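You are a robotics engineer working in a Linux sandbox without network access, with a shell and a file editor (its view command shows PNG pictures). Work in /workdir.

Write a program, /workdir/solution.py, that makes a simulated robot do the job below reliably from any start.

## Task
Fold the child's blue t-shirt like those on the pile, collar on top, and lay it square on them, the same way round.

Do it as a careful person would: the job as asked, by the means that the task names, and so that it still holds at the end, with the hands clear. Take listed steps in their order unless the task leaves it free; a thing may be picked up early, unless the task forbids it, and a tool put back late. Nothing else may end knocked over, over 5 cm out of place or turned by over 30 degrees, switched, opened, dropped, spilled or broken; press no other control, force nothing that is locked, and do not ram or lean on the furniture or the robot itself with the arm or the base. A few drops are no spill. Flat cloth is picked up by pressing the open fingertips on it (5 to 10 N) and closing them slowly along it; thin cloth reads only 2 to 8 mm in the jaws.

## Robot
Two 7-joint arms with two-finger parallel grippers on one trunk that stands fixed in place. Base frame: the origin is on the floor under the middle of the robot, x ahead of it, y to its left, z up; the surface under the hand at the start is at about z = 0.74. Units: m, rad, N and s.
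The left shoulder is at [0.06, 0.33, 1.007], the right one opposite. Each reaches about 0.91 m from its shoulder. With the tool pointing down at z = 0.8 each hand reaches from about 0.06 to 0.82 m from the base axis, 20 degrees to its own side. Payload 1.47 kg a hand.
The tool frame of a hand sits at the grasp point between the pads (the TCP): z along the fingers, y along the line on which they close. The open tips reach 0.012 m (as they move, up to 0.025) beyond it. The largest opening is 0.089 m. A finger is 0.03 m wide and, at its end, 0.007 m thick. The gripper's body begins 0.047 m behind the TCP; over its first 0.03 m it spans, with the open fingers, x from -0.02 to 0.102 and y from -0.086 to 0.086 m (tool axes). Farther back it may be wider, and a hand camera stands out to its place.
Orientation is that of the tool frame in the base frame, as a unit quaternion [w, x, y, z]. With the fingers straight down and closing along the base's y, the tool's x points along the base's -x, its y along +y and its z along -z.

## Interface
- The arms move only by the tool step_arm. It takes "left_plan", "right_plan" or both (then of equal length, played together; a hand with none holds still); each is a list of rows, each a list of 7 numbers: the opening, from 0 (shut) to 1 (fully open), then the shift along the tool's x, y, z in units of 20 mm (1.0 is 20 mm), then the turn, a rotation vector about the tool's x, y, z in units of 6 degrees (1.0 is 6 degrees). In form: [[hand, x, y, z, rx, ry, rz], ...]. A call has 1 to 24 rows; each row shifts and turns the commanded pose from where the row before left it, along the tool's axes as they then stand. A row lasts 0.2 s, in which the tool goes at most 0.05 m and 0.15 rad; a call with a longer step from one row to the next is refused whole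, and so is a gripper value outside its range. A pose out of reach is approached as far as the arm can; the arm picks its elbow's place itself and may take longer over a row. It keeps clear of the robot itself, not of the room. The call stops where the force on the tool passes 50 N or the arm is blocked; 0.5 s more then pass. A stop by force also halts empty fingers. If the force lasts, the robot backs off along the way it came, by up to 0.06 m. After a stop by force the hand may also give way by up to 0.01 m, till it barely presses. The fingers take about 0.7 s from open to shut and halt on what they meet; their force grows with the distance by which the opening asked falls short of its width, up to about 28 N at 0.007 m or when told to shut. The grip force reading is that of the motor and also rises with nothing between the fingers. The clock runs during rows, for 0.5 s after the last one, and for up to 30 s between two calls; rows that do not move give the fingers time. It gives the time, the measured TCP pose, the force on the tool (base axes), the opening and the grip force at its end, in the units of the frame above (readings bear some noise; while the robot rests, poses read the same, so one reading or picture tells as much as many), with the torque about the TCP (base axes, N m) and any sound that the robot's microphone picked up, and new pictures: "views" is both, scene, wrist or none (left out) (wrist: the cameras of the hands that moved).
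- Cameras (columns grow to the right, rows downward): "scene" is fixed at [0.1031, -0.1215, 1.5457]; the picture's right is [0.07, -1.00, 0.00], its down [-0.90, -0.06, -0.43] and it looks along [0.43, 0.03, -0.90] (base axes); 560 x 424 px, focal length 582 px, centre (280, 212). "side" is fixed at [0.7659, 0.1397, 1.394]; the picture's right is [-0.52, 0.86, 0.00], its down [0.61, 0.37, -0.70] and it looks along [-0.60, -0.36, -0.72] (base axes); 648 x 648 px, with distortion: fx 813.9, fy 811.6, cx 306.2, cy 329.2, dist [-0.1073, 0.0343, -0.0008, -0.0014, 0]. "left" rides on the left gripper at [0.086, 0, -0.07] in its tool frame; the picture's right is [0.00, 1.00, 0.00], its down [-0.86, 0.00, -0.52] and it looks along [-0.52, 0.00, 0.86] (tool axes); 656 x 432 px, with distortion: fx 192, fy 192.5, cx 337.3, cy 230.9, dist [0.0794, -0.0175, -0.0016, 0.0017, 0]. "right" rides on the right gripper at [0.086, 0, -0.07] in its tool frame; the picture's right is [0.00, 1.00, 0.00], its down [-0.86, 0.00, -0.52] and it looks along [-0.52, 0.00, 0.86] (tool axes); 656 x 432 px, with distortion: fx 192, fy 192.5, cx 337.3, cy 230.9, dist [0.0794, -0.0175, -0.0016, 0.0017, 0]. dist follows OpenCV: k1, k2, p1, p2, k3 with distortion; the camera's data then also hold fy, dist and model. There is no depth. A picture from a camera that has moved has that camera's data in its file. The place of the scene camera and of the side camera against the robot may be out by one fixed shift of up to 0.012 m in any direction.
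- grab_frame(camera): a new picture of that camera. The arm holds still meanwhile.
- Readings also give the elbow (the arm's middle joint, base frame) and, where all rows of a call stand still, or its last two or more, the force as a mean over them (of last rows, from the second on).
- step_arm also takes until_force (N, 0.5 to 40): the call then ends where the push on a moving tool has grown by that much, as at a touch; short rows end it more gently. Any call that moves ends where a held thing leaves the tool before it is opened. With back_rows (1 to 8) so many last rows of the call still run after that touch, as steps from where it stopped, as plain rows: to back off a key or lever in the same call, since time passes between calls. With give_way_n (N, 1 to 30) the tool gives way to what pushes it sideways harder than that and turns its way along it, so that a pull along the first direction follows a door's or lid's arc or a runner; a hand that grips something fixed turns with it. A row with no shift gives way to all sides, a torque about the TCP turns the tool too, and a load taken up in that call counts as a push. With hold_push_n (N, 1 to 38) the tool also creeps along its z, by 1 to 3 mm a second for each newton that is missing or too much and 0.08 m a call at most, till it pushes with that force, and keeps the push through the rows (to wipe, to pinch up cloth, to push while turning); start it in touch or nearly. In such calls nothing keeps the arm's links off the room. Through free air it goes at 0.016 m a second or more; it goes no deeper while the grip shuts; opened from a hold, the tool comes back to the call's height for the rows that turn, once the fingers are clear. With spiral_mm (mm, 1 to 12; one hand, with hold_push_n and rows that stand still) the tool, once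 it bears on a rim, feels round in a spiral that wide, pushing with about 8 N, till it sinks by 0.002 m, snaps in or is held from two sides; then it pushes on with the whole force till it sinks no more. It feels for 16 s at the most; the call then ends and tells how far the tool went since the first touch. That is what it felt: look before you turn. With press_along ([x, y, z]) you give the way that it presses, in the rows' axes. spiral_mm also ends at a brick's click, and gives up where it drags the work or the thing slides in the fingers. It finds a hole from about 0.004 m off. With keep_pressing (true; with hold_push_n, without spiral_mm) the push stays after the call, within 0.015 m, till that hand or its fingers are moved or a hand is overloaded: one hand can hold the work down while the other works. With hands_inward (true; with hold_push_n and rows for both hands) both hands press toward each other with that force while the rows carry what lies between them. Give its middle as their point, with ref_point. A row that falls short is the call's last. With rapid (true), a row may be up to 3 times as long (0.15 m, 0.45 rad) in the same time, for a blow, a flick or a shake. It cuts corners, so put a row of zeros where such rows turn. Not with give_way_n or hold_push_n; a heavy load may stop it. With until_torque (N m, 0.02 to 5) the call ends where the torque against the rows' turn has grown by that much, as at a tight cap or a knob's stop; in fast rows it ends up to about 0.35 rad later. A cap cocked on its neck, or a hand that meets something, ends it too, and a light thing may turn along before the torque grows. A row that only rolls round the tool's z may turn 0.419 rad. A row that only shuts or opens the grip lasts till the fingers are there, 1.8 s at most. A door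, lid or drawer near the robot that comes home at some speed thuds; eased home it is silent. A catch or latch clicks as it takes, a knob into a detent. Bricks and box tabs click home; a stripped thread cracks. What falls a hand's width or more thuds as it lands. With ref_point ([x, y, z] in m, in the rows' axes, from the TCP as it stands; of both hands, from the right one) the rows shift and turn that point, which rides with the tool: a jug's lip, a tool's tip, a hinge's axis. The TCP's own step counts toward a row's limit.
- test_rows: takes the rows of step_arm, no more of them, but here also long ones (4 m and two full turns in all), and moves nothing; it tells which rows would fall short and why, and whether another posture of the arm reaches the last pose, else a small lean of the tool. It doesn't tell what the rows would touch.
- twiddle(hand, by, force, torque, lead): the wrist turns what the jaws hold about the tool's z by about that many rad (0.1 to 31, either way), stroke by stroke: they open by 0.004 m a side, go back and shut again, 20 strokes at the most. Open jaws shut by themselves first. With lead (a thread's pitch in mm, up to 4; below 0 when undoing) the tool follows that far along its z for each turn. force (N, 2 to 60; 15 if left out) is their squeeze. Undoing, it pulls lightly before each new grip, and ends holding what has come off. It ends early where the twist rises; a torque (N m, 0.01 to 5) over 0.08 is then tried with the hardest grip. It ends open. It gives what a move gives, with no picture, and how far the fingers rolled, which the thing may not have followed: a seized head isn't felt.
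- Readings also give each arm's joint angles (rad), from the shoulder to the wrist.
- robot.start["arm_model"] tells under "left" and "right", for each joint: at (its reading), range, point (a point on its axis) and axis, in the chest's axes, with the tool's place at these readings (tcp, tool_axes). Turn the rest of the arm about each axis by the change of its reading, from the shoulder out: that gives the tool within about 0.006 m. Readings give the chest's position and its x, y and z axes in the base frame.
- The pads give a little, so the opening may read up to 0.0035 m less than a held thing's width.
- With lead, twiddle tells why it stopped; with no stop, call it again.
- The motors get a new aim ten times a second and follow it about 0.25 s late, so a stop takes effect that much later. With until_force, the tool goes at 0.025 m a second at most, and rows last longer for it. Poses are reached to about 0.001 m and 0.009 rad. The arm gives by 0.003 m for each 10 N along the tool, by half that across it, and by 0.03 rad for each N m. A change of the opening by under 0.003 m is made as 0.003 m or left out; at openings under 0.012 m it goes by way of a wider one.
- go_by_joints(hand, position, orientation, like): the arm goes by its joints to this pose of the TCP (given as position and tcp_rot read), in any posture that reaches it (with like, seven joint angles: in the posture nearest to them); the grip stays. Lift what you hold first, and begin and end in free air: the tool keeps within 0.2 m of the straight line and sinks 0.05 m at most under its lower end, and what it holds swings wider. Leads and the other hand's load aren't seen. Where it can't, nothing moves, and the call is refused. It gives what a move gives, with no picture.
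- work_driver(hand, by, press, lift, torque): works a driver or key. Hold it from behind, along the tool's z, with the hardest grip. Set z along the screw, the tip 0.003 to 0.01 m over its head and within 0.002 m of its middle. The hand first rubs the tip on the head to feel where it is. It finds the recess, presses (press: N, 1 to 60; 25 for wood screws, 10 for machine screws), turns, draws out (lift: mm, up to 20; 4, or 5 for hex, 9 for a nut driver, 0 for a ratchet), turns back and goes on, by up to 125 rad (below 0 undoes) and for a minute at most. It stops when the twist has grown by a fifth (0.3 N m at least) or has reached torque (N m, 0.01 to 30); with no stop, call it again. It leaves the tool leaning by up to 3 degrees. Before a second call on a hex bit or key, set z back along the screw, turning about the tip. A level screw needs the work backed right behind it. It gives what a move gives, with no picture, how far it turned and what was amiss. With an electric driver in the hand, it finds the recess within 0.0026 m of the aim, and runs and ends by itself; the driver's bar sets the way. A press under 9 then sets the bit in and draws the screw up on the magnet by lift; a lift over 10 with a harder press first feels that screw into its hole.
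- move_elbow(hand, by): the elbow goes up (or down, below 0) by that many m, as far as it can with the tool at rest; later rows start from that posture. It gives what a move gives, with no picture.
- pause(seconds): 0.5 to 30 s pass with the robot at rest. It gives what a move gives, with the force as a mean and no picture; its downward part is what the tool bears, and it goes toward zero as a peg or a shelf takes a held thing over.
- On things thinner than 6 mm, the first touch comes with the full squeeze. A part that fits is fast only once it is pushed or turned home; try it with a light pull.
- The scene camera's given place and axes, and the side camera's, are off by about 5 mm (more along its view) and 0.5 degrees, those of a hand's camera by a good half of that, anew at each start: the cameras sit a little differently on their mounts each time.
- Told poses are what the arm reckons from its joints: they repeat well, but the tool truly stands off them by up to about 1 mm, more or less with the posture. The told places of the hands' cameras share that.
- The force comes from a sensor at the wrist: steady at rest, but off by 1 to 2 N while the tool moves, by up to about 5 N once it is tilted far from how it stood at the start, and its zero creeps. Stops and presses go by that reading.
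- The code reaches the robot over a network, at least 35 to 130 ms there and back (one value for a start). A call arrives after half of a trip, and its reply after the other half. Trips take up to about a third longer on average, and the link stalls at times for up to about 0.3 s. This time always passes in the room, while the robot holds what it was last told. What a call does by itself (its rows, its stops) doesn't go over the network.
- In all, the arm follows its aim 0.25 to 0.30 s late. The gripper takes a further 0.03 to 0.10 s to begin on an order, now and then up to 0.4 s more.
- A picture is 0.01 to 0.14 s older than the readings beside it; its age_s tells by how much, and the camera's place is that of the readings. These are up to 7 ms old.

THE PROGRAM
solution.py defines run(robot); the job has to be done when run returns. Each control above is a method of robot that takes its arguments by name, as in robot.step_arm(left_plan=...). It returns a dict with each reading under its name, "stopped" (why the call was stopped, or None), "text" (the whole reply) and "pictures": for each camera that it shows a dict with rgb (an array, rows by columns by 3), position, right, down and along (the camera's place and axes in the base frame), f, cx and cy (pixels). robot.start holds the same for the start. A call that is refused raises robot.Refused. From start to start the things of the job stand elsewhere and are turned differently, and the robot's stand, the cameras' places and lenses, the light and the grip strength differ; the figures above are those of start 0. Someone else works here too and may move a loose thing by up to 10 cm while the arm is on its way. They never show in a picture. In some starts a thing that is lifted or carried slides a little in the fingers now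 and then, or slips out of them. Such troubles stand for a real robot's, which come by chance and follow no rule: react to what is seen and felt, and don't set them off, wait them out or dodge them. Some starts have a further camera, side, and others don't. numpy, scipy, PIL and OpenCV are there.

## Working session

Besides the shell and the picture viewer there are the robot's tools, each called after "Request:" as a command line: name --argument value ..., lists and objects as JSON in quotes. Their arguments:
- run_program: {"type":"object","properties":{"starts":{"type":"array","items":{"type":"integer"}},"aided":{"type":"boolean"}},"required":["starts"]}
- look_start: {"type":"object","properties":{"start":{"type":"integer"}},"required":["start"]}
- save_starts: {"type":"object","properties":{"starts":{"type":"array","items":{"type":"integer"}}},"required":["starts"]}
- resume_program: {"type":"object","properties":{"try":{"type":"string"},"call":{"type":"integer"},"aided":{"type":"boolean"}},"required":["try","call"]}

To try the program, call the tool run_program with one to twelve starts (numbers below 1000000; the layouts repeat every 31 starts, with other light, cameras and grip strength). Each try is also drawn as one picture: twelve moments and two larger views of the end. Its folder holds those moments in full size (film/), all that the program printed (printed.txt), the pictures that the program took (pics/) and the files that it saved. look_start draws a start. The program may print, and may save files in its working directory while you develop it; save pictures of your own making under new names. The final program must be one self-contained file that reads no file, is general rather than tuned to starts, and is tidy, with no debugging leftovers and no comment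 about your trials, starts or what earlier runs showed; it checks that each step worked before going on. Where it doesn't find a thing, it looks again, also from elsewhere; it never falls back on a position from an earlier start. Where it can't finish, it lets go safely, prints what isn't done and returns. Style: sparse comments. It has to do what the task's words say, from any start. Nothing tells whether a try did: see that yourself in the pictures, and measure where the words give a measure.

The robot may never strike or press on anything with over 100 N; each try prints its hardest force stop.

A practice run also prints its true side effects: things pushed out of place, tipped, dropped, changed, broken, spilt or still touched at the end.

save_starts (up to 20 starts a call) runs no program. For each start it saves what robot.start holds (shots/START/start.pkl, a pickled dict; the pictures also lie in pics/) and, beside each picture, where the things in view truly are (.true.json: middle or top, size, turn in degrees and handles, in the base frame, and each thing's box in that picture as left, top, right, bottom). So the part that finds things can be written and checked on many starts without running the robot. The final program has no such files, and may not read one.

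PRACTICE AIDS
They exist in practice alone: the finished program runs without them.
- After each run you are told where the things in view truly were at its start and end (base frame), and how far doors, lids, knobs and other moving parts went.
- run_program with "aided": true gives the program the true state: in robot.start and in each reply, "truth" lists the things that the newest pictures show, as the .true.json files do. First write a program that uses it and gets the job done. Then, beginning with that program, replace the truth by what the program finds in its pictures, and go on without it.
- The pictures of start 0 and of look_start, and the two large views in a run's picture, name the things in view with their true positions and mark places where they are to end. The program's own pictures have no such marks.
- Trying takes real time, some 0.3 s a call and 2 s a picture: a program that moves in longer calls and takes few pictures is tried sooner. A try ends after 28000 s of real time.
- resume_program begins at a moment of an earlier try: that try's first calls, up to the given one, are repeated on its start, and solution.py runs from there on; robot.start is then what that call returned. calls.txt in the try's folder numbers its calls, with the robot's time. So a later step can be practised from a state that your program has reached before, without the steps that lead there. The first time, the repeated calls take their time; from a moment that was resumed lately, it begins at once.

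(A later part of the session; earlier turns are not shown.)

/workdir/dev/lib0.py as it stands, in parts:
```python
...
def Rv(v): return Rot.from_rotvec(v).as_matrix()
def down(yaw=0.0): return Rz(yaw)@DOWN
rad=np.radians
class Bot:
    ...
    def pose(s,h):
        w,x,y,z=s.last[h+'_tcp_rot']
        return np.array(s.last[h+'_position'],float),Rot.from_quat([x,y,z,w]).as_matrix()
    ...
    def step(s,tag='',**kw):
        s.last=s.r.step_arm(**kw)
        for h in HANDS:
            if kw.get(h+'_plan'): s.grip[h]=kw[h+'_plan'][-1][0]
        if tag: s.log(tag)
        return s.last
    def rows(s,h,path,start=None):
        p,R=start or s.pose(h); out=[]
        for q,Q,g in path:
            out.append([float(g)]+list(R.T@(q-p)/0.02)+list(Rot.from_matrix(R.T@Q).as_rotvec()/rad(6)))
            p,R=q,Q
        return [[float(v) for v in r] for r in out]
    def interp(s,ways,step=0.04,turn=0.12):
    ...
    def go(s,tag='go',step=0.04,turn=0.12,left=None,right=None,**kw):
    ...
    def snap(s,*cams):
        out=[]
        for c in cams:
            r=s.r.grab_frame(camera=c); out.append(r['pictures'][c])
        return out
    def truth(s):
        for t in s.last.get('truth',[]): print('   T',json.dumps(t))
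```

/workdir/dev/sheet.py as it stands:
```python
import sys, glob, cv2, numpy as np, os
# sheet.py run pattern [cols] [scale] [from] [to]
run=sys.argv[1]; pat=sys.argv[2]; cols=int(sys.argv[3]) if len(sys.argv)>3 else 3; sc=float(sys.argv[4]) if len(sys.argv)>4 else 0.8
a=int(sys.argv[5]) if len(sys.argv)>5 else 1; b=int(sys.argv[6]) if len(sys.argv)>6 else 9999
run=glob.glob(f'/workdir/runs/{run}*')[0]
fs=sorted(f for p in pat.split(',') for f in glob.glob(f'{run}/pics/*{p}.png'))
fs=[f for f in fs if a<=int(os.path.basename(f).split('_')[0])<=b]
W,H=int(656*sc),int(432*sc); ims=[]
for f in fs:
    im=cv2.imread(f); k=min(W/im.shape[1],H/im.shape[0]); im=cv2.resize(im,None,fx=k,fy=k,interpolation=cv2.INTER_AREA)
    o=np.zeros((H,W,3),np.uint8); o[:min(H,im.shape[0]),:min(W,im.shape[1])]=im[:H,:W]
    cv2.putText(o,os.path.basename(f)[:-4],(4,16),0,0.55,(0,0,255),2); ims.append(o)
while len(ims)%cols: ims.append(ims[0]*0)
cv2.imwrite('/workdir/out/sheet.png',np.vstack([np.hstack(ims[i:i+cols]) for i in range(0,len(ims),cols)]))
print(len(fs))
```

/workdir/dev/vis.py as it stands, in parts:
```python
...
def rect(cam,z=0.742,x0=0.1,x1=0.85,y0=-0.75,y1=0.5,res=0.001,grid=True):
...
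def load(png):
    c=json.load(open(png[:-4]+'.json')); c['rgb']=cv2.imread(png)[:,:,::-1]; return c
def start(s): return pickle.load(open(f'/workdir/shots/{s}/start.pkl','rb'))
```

View /workdir/out/sheet.png

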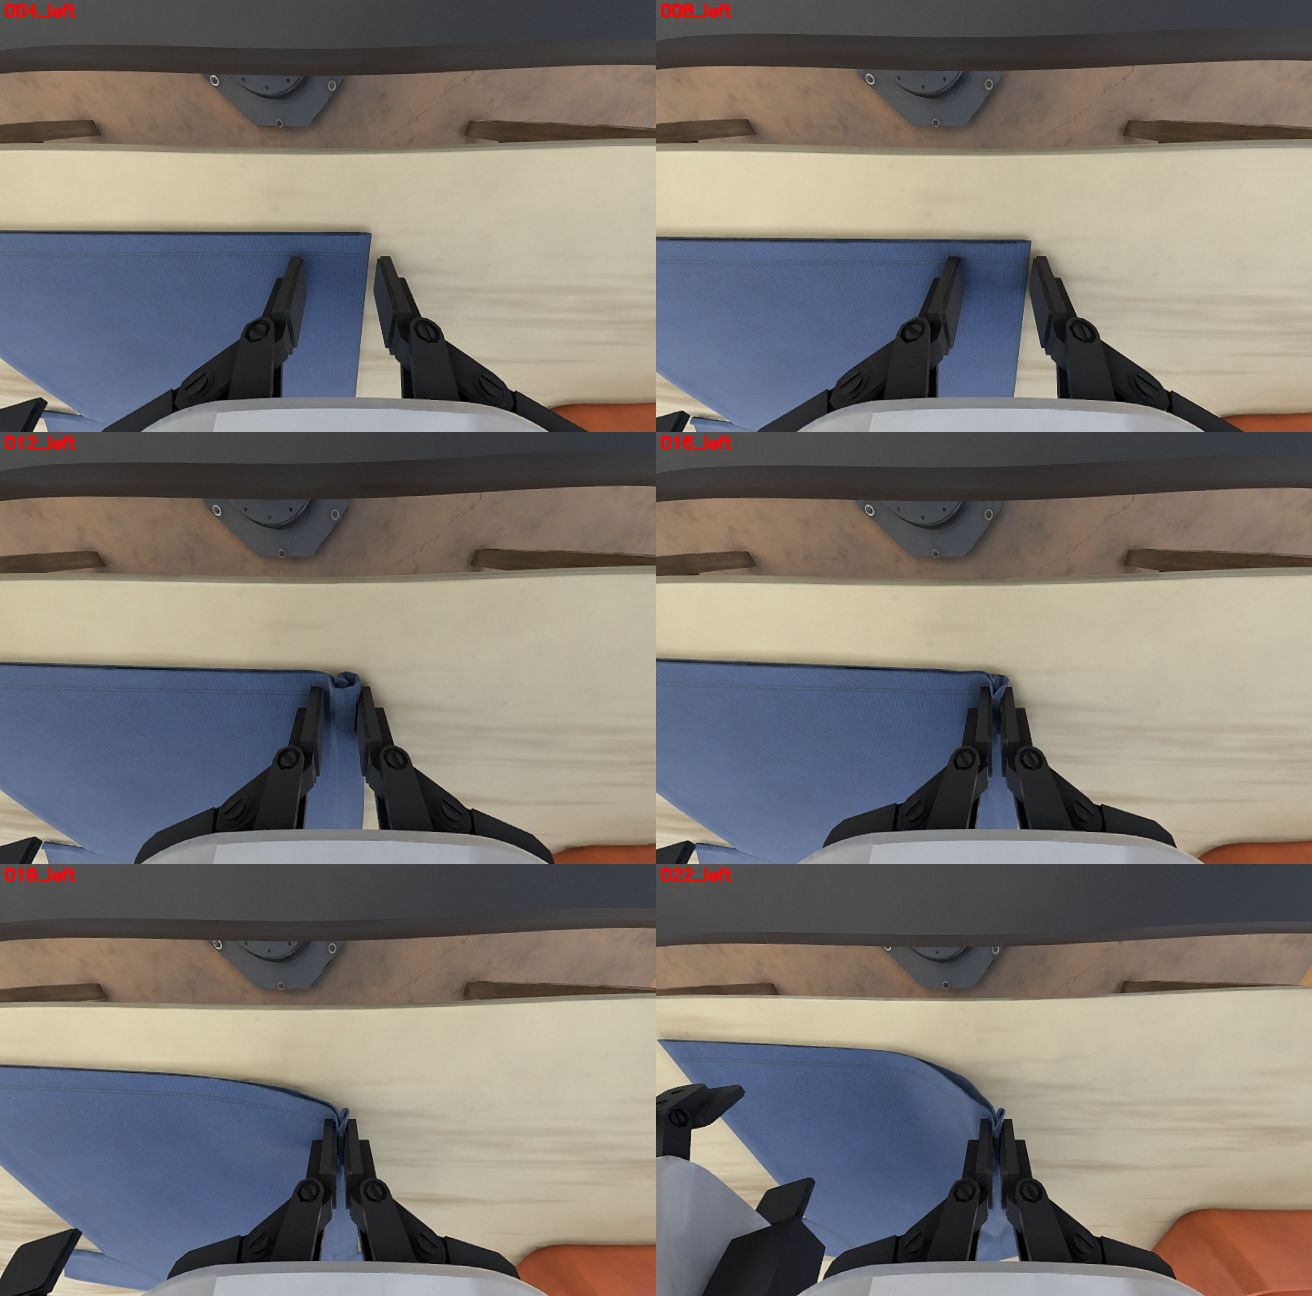

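```bash
cd /workdir; cat > dev/e2.py <<'E'
Z=np.array([0,0,1.0])
def frame(b):
    t=[t for t in b.r.start['truth'] if 'neck' in t][0]
    c=np.array(t['own_corners']); o=(c[0]+c[1])/2; u=np.array(t['neck'])-o; u[2]=0; u/=np.linalg.norm(u); o[2]=0
    return o,u,np.cross(Z,u)
def pinch(b,specs,W=0.032,push=6):
    # specs: hand -> (point of the inner finger face, outward unit dir, R)
    g=W/0.0888
    b.go('low',step=0.02,**{h:(np.r_[(p+n*W/2)[:2],0.770],R,g) for h,(p,n,R) in specs.items()})
    b.step('press',hold_push_n=push,**{h+'_plan':[[g,0,0,0,0,0,0]]*5 for h in specs})
    N=8; plans={}
    for h,(p,n,R) in specs.items():
        d=R.T@(-n)*(W-0.004)/2/N/0.02
        plans[h+'_plan']=[[float(g*(1-(k+1)/N)),float(d[0]),float(d[1]),0,0,0,0] for k in range(N)]+[[0,0,0,0,0,0,0]]
    b.step('close',hold_push_n=push,**plans)
def side_fold(b,o,u,v,s,near,far,half=0.088):
    yaw=np.arctan2(u[1],u[0])
    P=lambda a,c: o+u*a+v*s*c
    W=0.032; bite=0.024
    n1=v*s; p1=P(0.025,0.166-bite); R1=down(yaw)
    ca=rad(29); n2=v*s*np.cos(ca)-u*np.sin(ca); p2=P(0.315,0.235)-n2*bite; R2=down(yaw+s*ca)
    specs={near:(p1,n1,R1),far:(p2,n2,R2)}
    b.go('above',**{h:(np.r_[(p+n*W/2)[:2],0.83],R,W/0.0888) for h,(p,n,R) in specs.items()})
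    pinch(b,specs,W)
    b.snap(near,far)
    ways={}
    for h,(p,n,R) in specs.items():
        q,Q=b.pose(h); a=(q-o)@u; r=(q-o)@v*s-half
        e=np.cross(Z,n)
        w=[]
        for th in np.linspace(0,np.pi,15)[1:]:
            F=Rv(u*s*th)
            ax=e*np.sign(e@u)*s
            Rr=F@Rv(-ax*th)@R
            hgt=0.8*r*np.sin(th)+0.012*th/np.pi+0.004
            w.append((P(a,half+r*np.cos(th))+Z*(q[2]+hgt),Rr,0))
        ways[h]=w
    b.go('fold1',**{h:w[:7] for h,w in ways.items()})
    b.snap(near,far,'scene')
    b.go('fold2',**{h:w[7:] for h,w in ways.items()})
    b.snap(near,far)
    b.go('open',**{h:[(w[-1][0],None,0.15),(w[-1][0],None,0.3),(w[-1][0]-v*s*0.015+Z*0.005,None,0.3),(w[-1][0]-v*s*0.03+Z*0.03,None,0.3),(w[-1][0]-v*s*0.03+Z*0.1,None,0.3)] for h,w in ways.items()})
    b.snap(near,far)
def run(robot):
    b=Bot(robot); o,u,v=frame(b)
    b.go('pre',left=([0.55,0.3,0.95],down(0)),right=([0.3,-0.05,0.92],down(0)))
    side_fold(b,o,u,v,1,'right','left')
    b.go('look',left=([0.42,0.3,1.0],down(0),1),right=([0.42,-0.15,1.0],down(0),1))
    b.snap('left','right','scene','side')
    b.truth()
E
cat dev/lib0.py dev/e2.py > solution.py
```

```text
(no output)
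```

Request:
run_program --starts '[12]' --aided true

```text
start 12: the program ran to its end; ended at 20 s after 22 calls; force stops 0; side effects: none; picture: runs/005_start12/film.png
truly, at the start (base frame, m): small blue t-shirt middle [0.475, 0.057, 0.742], its own corners (two of the hem, then the upper outer ends) [[0.242, -0.108, 0.742], [0.245, 0.225, 0.742], [0.592, 0.309, 0.743], [0.588, -0.196, 0.743]], the middle of its top edge [0.678, 0.056, 0.742], 100% lying open; folded blue t-shirt middle [0.458, -0.428, 0.771], turned -75.0 degrees; folded blue t-shirt middle [0.468, -0.415, 0.75], turned -77.0 degrees
truly, at the end (base frame, m): small blue t-shirt middle [0.473, 0.02, 0.745], its own corners (two of the hem, then the upper outer ends) [[0.241, -0.103, 0.742], [0.246, 0.069, 0.756], [0.592, -0.015, 0.762], [0.587, -0.193, 0.742]], the middle of its top edge [0.676, 0.059, 0.742], 74% lying open; folded blue t-shirt middle [0.458, -0.428, 0.771], turned -75.0 degrees; folded blue t-shirt middle [0.468, -0.415, 0.75], turned -77.0 degrees; wash basket middle [0.62, 0.56, 0.782], turned -90.0 degrees

      left [0.57, 0.1459, 0.8749] F [-0.4, -0.1, 0.0] w 0.0039 ff 21.6 q [2.222, -0.644, -1.759, 2.222, -1.408, 0.738, -1.784]
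      right [0.2688, 0.1448, 0.8181] F [0.1, -1.6, -0.6] w 0.0035 ff 21.2 q [1.642, 0.417, -0.515, 2.012, 0.279, 0.791, -2.173]
      >> ["left joints allow a turn about the tool's z of: [1.222, -5.061]", "right joints allow a turn about the tool's z of: [5.585, -1.047]"]
[fold2] t=14.8 wall=65 stop=None
      left [0.5703, 0.0162, 0.7812] F [0.2, -0.2, 0.3] w 0.0035 ff 22.0 q [2.869, -1.108, -1.976, 1.597, -1.093, 1.201, -2.52]
      right [0.2687, 0.0893, 0.7828] F [-0.2, 0.6, 0.4] w 0.0031 ff 21.9 q [1.646, 0.351, -0.532, 2.244, 0.307, 0.609, -2.246]
      >> ["left joints allow a turn about the tool's z of: [0.524, -5.585]", "right joints allow a turn about the tool's z of: [5.585, -0.873]"]
[open] t=17.0 wall=77 stop=None
      left [0.5702, -0.0111, 0.8813] F [0.2, 0.2, 0.0] w 0.0261 ff 0.1 q [2.937, -0.998, -1.885, 1.457, -0.963, 1.372, -2.559]
      right [0.2687, 0.06, 0.8831] F [-0.4, 0.5, 0.0] w 0.0269 ff 0.0 q [1.709, 0.019, -0.63, 2.281, 0.014, 0.836, -2.066]
      >> ["left joints allow a turn about the tool's z of: [0.524, -5.585]", "right joints allow a turn about the tool's z of: [5.061, -0.873]"]
[look] t=19.8 wall=83 stop=None
      left [0.4204, 0.2994, 1.0024] F [-0.2, -0.1, 0.2] w 0.0889 ff 0.1 q [1.475, -0.941, -0.993, 2.255, -0.742, 1.543, -2.377]
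      right [0.4207, -0.1491, 1.0007] F [0.0, 0.3, -0.1] w 0.0885 ff 0.2 q [1.475, -0.4, -0.883, 2.182, -0.323, 1.244, -2.398]
      >> ["left joints allow a turn about the tool's z of: [1.047, -6.109]", "right joints allow a turn about the tool's z of: [5.76, -1.222]"]
   T {"name": "small blue t-shirt", "centre": [0.473, 0.02, 0.745], "corners": [[0.241, -0.103, 0.742], [0.587, -0.193, 0.742], [0.692, 0.114, 0.742], [0.244, 0.139, 0.753]], "top_z": 0.768, "own_corners": [[0.241, -0.103, 0.742], [0.246, 0.069, 0.756], [0.592, -0.015, 0.762], [0.587, -0.193, 0.742]], "lies_open": 0.74, "neck": [0.676, 0.059, 0.742]}
   T {"name": "folded blue t-shirt", "centre": [0.458, -0.428, 0.771], "size": [0.189, 0.229, 0.021], "yaw": -75.0, "tilt": 0, "foot_top_z": [0.761, 0.782]}
   T {"name": "folded blue t-shirt", "centre": [0.468, -0.415, 0.75], "size": [0.189, 0.229, 0.021], "yaw": -77.0, "tilt": 0, "foot_top_z": [0.738, 0.762]}
   T {"name": "wash basket", "centre": [0.62, 0.56, 0.782], "size": [0.24, 0.31, 0.085], "yaw": -90.0, "tilt": 0, "foot_top_z": [0.74, 0.825]}
```

```bash
cd /workdir; python3 dev/sheet.py 005 left,right,scene,side 3 0.9; head -32 runs/005_start12/printed.txt | cut -c1-220
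```

```text
13
[pre] t=2.6 wall=2 stop=None
      left [0.5507, 0.3001, 0.9505] F [0.1, 0.4, 0.0] w 0.0889 ff 0.1 q [1.909, -0.785, -1.511, 1.93, -0.81, 1.36, -2.503]
      right [0.2993, -0.0508, 0.9198] F [-0.1, 0.1, 0.0] w 0.0889 ff 0.0 q [1.564, -0.361, -0.665, 2.468, -0.271, 0.981, -2.058]
      >> ["left joints allow a turn about the tool's z of: [0.698, -5.934]", "right joints allow a turn about the tool's z of: [5.411, -1.571]"]
[above] t=4.8 wall=3 stop=None
      left [0.5624, 0.2842, 0.8292] F [0.0, 0.3, 0.1] w 0.032 ff 0.1 q [2.112, -0.815, -1.848, 2.014, -0.922, 1.079, -1.937]
      right [0.27, 0.2181, 0.8316] F [0.2, -0.1, 0.6] w 0.032 ff 0.0 q [1.642, 0.602, -0.527, 1.702, 0.37, 0.934, -2.168]
      >> ["left joints allow a turn about the tool's z of: [1.222, -5.411]", "right joints allow a turn about the tool's z of: [5.585, -1.047]"]
[low] t=6.2 wall=5 stop=None
      left [0.564, 0.2839, 0.7698] F [0.0, -0.2, 0.1] w 0.032 ff 0.0 q [2.187, -0.904, -1.977, 2.019, -1.037, 0.988, -1.888]
      right [0.2702, 0.2156, 0.7697] F [-0.2, 0.0, 0.2] w 0.032 ff 0.1 q [1.597, 0.7, -0.461, 1.724, 0.405, 0.817, -2.189]
      >> ["left joints allow a turn about the tool's z of: [1.222, -5.411]", "right joints allow a turn about the tool's z of: [5.585, -1.745]"]
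[press] t=7.8 wall=11 stop=None
      left [0.5646, 0.2836, 0.7654] F [-1.5, 0.4, 6.9] w 0.0324 ff 0.4 q [2.196, -0.913, -1.99, 2.016, -1.047, 0.981, -1.88]
      right [0.2697, 0.216, 0.7668] F [-1.2, -1.4, 6.5] w 0.0324 ff 1.3 q [1.593, 0.707, -0.456, 1.723, 0.405, 0.812, -2.187]
      >> ["left joints allow a turn about the tool's z of: [1.222, -5.411]", "right joints allow a turn about the tool's z of: [5.585, -1.745]"]
[close] t=10.3 wall=22 stop=None
      left [0.5716, 0.2718, 0.7654] F [0.0, 1.2, 5.9] w 0.0039 ff 21.7 q [2.239, -0.925, -1.998, 1.984, -1.051, 0.993, -1.857]
      right [0.2693, 0.203, 0.7669] F [-0.5, 1.3, 5.6] w 0.0035 ff 22.2 q [1.6, 0.665, -0.456, 1.796, 0.401, 0.768, -2.197]
      >> ["left joints allow a turn about the tool's z of: [1.222, -5.411]", "right joints allow a turn about the tool's z of: [5.585, -1.745]"]
[fold1] t=12.5 wall=42 stop=None
      left [0.57, 0.1459, 0.8749] F [-0.4, -0.1, 0.0] w 0.0039 ff 21.6 q [2.222, -0.644, -1.759, 2.222, -1.408, 0.738, -1.784]
      right [0.2688, 0.1448, 0.8181] F [0.1, -1.6, -0.6] w 0.0035 ff 21.2 q [1.642, 0.417, -0.515, 2.012, 0.279, 0.791, -2.173]
      >> ["left joints allow a turn about the tool's z of: [1.222, -5.061]", "right joints allow a turn about the tool's z of: [5.585, -1.047]"]
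[fold2] t=14.8 wall=65 stop=None
      left [0.5703, 0.0162, 0.7812] F [0.2, -0.2, 0.3] w 0.0035 ff 22.0 q [2.869, -1.108, -1.976, 1.597, -1.093, 1.201, -2.52]
      right [0.2687, 0.0893, 0.7828] F [-0.2, 0.6, 0.4] w 0.0031 ff 21.9 q [1.646, 0.351, -0.532, 2.244, 0.307, 0.609, -2.246]
      >> ["left joints allow a turn about the tool's z of: [0.524, -5.585]", "right joints allow a turn about the tool's z of: [5.585, -0.873]"]
[open] t=17.0 wall=77 stop=None
      left [0.5702, -0.0111, 0.8813] F [0.2, 0.2, 0.0] w 0.0261 ff 0.1 q [2.937, -0.998, -1.885, 1.457, -0.963, 1.372, -2.559]
      right [0.2687, 0.06, 0.8831] F [-0.4, 0.5, 0.0] w 0.0269 ff 0.0 q [1.709, 0.019, -0.63, 2.281, 0.014, 0.836, -2.066]
      >> ["left joints allow a turn about the tool's z of: [0.524, -5.585]", "right joints allow a turn about the tool's z of: [5.061, -0.873]"]
```

View /workdir/out/sheet.png

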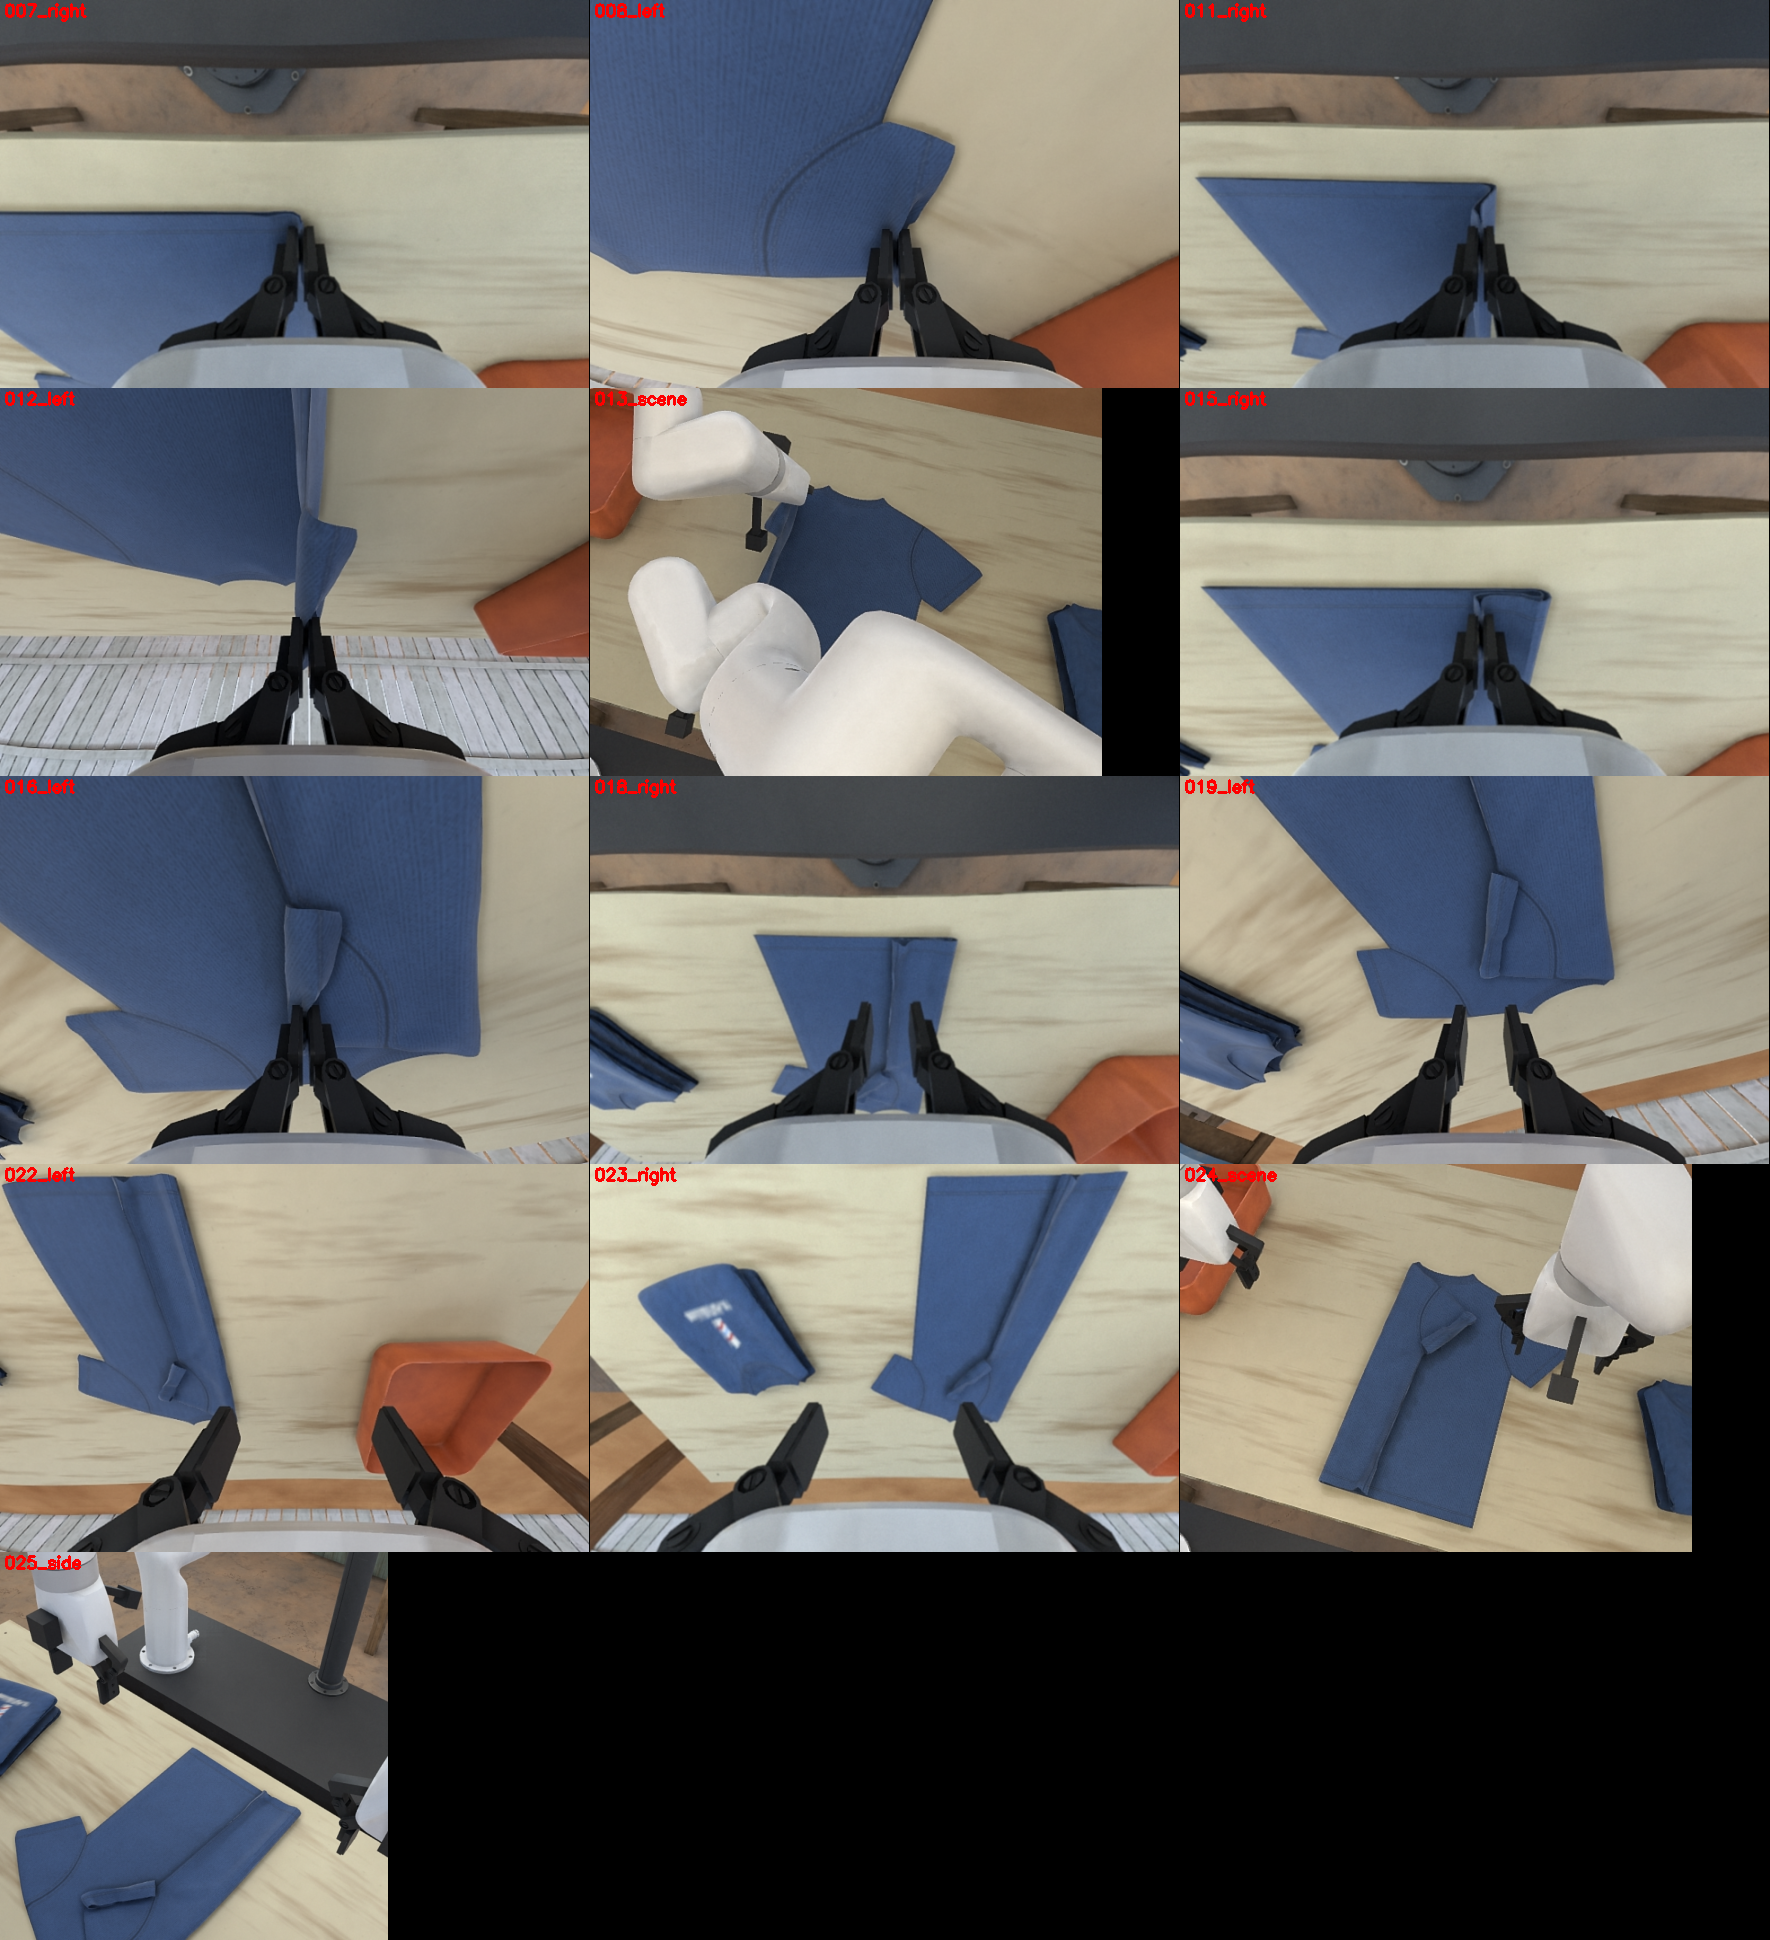

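```bash
cd /workdir; cat > dev/rv.py <<'E'
import sys, glob; sys.path.insert(0,'/workdir/dev')
from vis import *
# rv.py run z x0 x1 y0 y1 res pic [pic...]
run=glob.glob(f'/workdir/runs/{sys.argv[1]}*')[0]; z,x0,x1,y0,y1,res=map(float,sys.argv[2:8])
ims=[]
for p in sys.argv[8:]:
    f=sorted(glob.glob(f'{run}/pics/*{p}.png'))[-1]
    im=rect(load(f),z,x0,x1,y0,y1,res); ims.append(np.clip(255*(im/255.)**0.8,0,255).astype(np.uint8))
cv2.imwrite('/workdir/out/r.png',np.hstack(ims))
E
python3 dev/rv.py 005 0.745 0.2 0.72 -0.22 0.2 0.0006 024_scene 025_side
```

```text
(no output)
```

View /workdir/out/r.png

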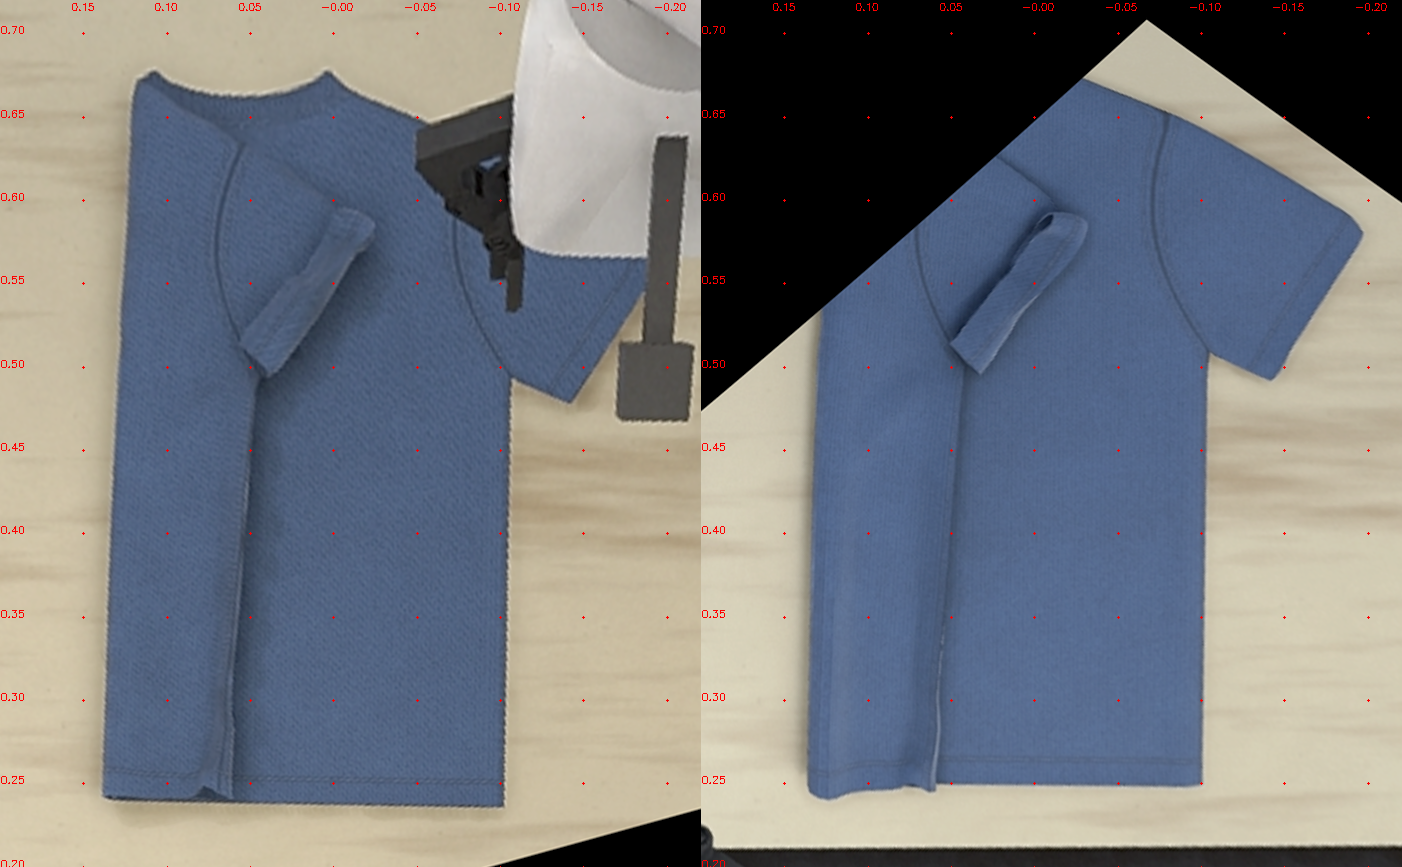

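```bash
cd /workdir; python3 dev/rv.py 005 0.748 0.2 0.72 -0.1 0.2 0.0006 015_right 016_left 018_right 019_left; cp out/r.png out/r1.png; python3 - <<'E'
import cv2, numpy as np
r='/workdir/runs/005_start12/pics/'
ims=[cv2.resize(cv2.imread(r+f+'.png')[y:y+130,270:410],None,fx=4,fy=4,interpolation=cv2.INTER_CUBIC) for f,y in [('007_right',200),('011_right',170),('015_right',190)]]
ims2=[cv2.resize(cv2.imread(r+f+'.png')[y:y+130,270:410],None,fx=4,fy=4,interpolation=cv2.INTER_CUBIC) for f,y in [('008_left',170),('012_left',150),('016_left',140)]]
im=np.vstack([np.hstack(ims),np.hstack(ims2)])
cv2.imwrite('/workdir/out/z.png',(255*(im/255.)**0.7).astype(np.uint8))
E
```

```text
(no output)
```

View /workdir/out/r1.png

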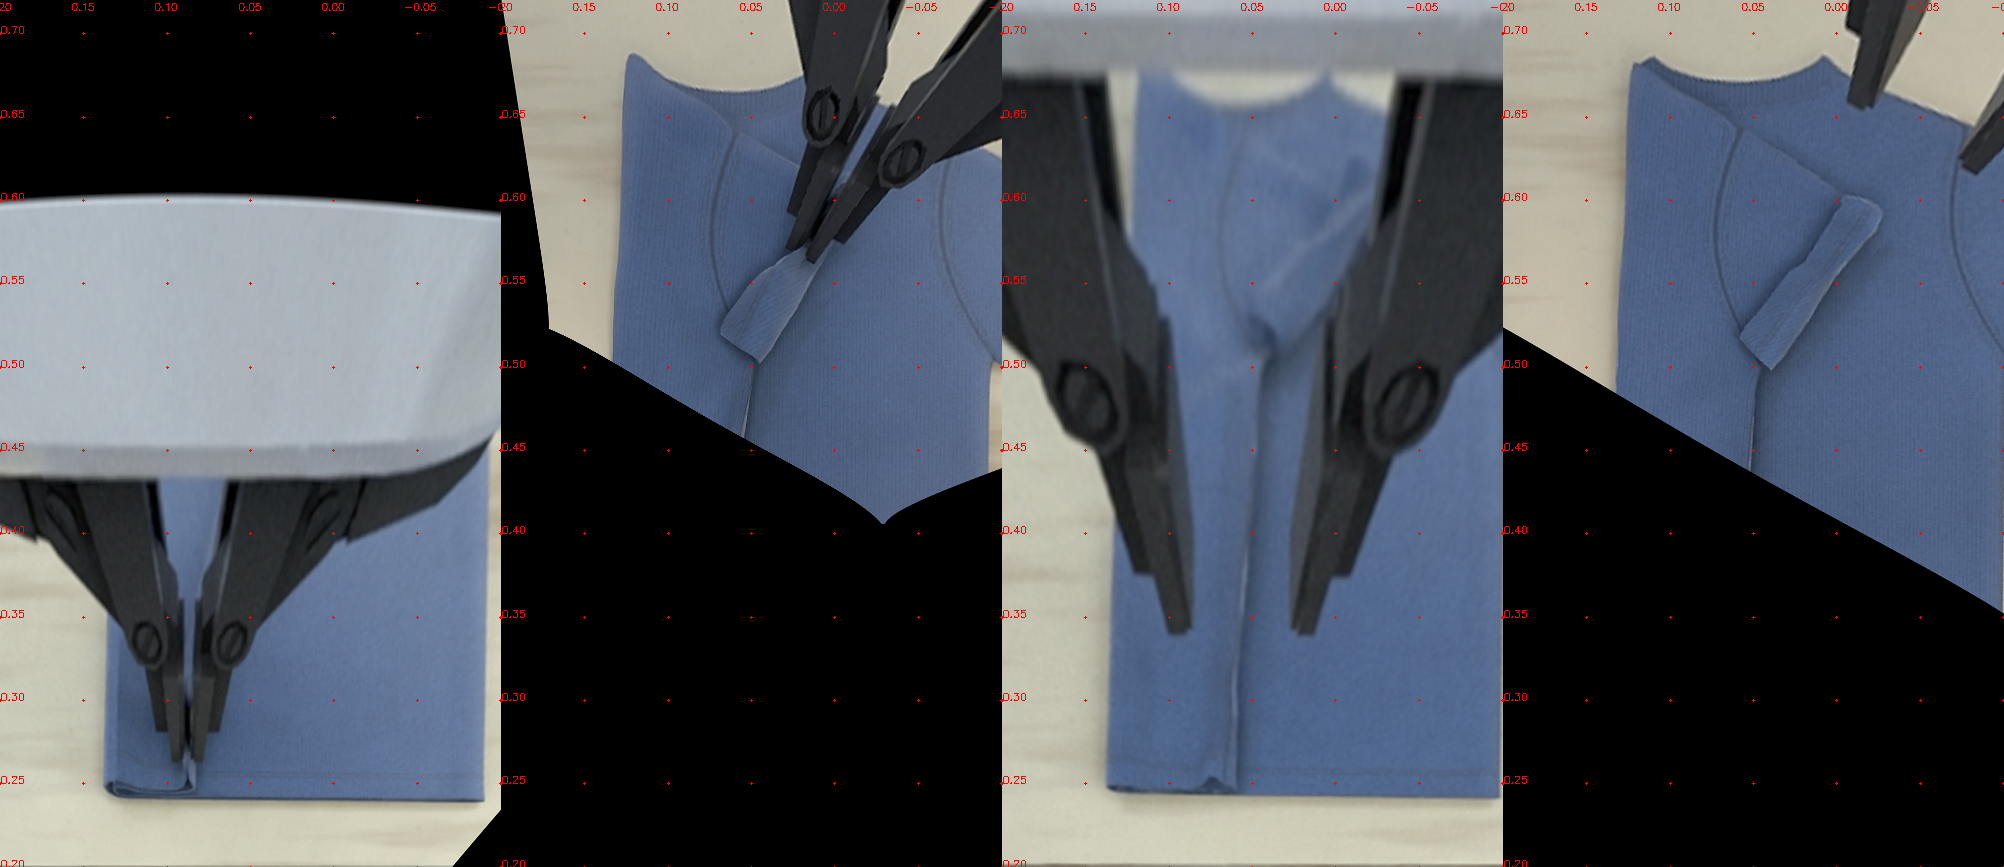

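View /workdir/out/z.png

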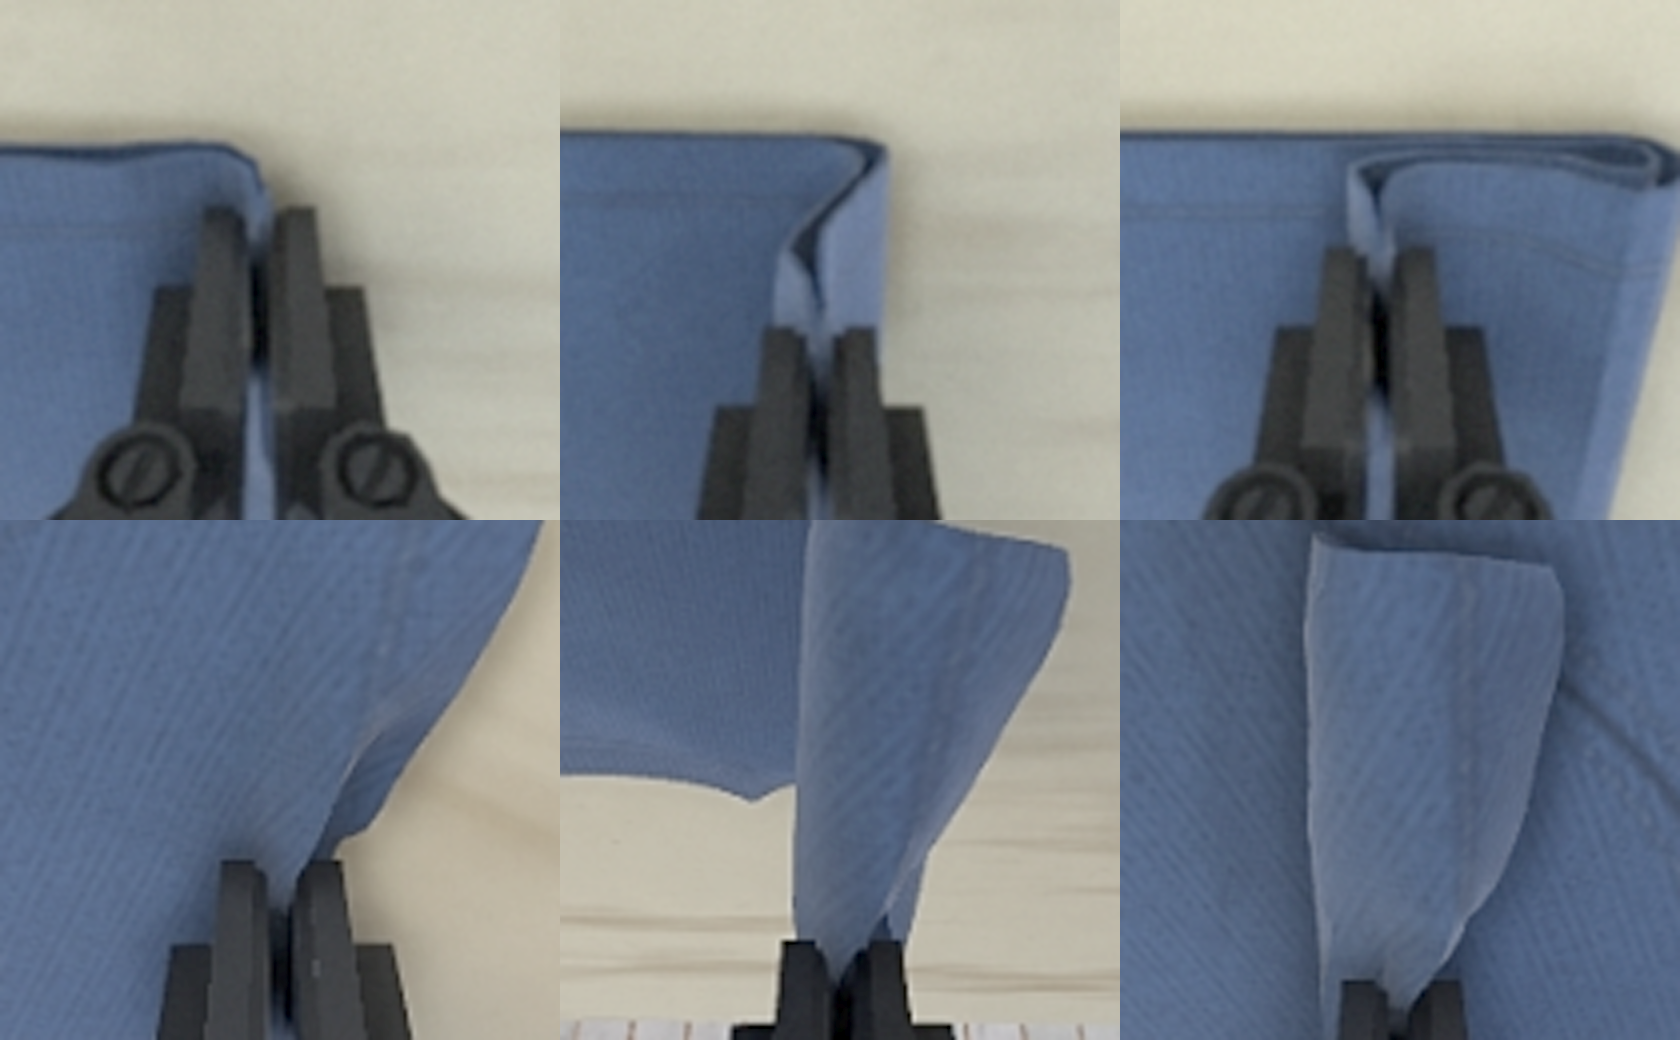

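```bash
cd /workdir; cat > dev/e3.py <<'E'
Z=np.array([0,0,1.0])
def pinch(b,specs,W=0.032,push=6,z=0.770):
    g=W/0.0888
    b.go('low',step=0.02,**{h:(np.r_[(p+n*W/2)[:2],z],R,g) for h,(p,n,R) in specs.items()})
    b.step('press',hold_push_n=push,**{h+'_plan':[[g,0,0,0,0,0,0]]*5 for h in specs})
    N=8; plans={}
    for h,(p,n,R) in specs.items():
        d=R.T@(-n)*(W-0.004)/2/N/0.02
        plans[h+'_plan']=[[float(g*(1-(k+1)/N)),float(d[0]),float(d[1]),0,0,0,0] for k in range(N)]+[[0,0,0,0,0,0,0]]
    b.step('close',hold_push_n=push,**plans)
def side_fold(b,o,u,v,s,near,far,half=0.088):
    yaw=np.arctan2(u[1],u[0])
    P=lambda a,c: o+u*a+v*s*c
    W=0.032; bite=0.020
    n1=v*s; p1=P(0.02,0.166-bite); R1=down(yaw)
    ca=rad(10); n2=v*s*np.cos(ca)+u*np.sin(ca); p2=P(0.344,0.252)-n2*0.026; R2=down(yaw-s*ca)
    specs={near:(p1,n1,R1),far:(p2,n2,R2)}
    b.go('above',**{h:(np.r_[(p+n*W/2)[:2],0.83],R,W/0.0888) for h,(p,n,R) in specs.items()})
    pinch(b,specs,W)
    b.snap(near,far)
    ways={}
    for h,(p,n,R) in specs.items():
        q,Q=b.pose(h); a=(q-o)@u; r=(q-o)@v*s-half
        e=np.cross(Z,n)
        w=[]
        for th in np.linspace(0,np.pi,15)[1:]:
            F=Rv(u*s*th)
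            ax=e*np.sign(e@u)*s
            Rr=F@Rv(-ax*th)@R
            hgt=0.8*r*np.sin(th)+0.008*th/np.pi+0.002
            w.append((P(a,half+r*np.cos(th)+0.015*th/np.pi)+Z*(q[2]+hgt),Rr,0))
        ways[h]=w
    b.go('fold1',**{h:w[:7] for h,w in ways.items()})
    b.snap(far)
    b.go('fold2',**{h:w[7:] for h,w in ways.items()})
    b.snap(near,far)
    b.go('open',**{h:[(w[-1][0]-v*s*0.004,None,0.12),(w[-1][0]-v*s*0.012,None,0.24),(w[-1][0]-v*s*0.024,None,0.24),(w[-1][0]-v*s*0.036,None,0.24),(w[-1][0]-v*s*0.048+Z*0.003,None,0.24),(w[-1][0]-v*s*0.05+Z*0.08,None,0.24)] for h,w in ways.items()})
    b.snap(near,far)
def test(b,tag,**ways):
    paths=b.interp(ways,9,9)
    r=b.r.test_rows(**{h+'_plan':b.rows(h,paths[h]) for h in paths})
    print('TEST',tag,r['text'])
def run(robot):
    b=Bot(robot)
    o=np.array([0.2425,0.063,0]); u=np.array([0.434,-0.004,0]); u/=np.linalg.norm(u); v=np.cross(Z,u)
    b.go('pre',right=([0.55,-0.2,0.95],down(0)),left=([0.3,0.15,0.92],down(0)))
    side_fold(b,o,u,v,-1,'left','right')
    b.go('look',left=([0.42,0.3,1.0],down(0),1),right=([0.42,-0.15,1.0],down(0),1))
    b.snap('left','right','scene','side')
    b.truth()
    for t in (0,5,10,15,20):
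      for sg in (1,-1):
        RL=Rv([-rad(t),0,0])@down(-rad(90)*sg); RR=Rv([rad(t),0,0])@down(rad(90) if sg==1 else -rad(90))
        if sg==1: RRm=down(-rad(135)); 
        test(b,f'{t} {sg}',left=[([0.55,0.2,0.9],RL),([0.65,0.13,0.77],RL),([0.45,0.13,0.93],RL),([0.25,0.13,0.78],RL)],right=[([0.55,-0.15,0.9],RR),([0.65,-0.01,0.77],RR),([0.45,-0.01,0.93],RR),([0.25,-0.01,0.78],RR)])
E
cat dev/lib0.py dev/e3.py > solution.py
```

```text
(no output)
```

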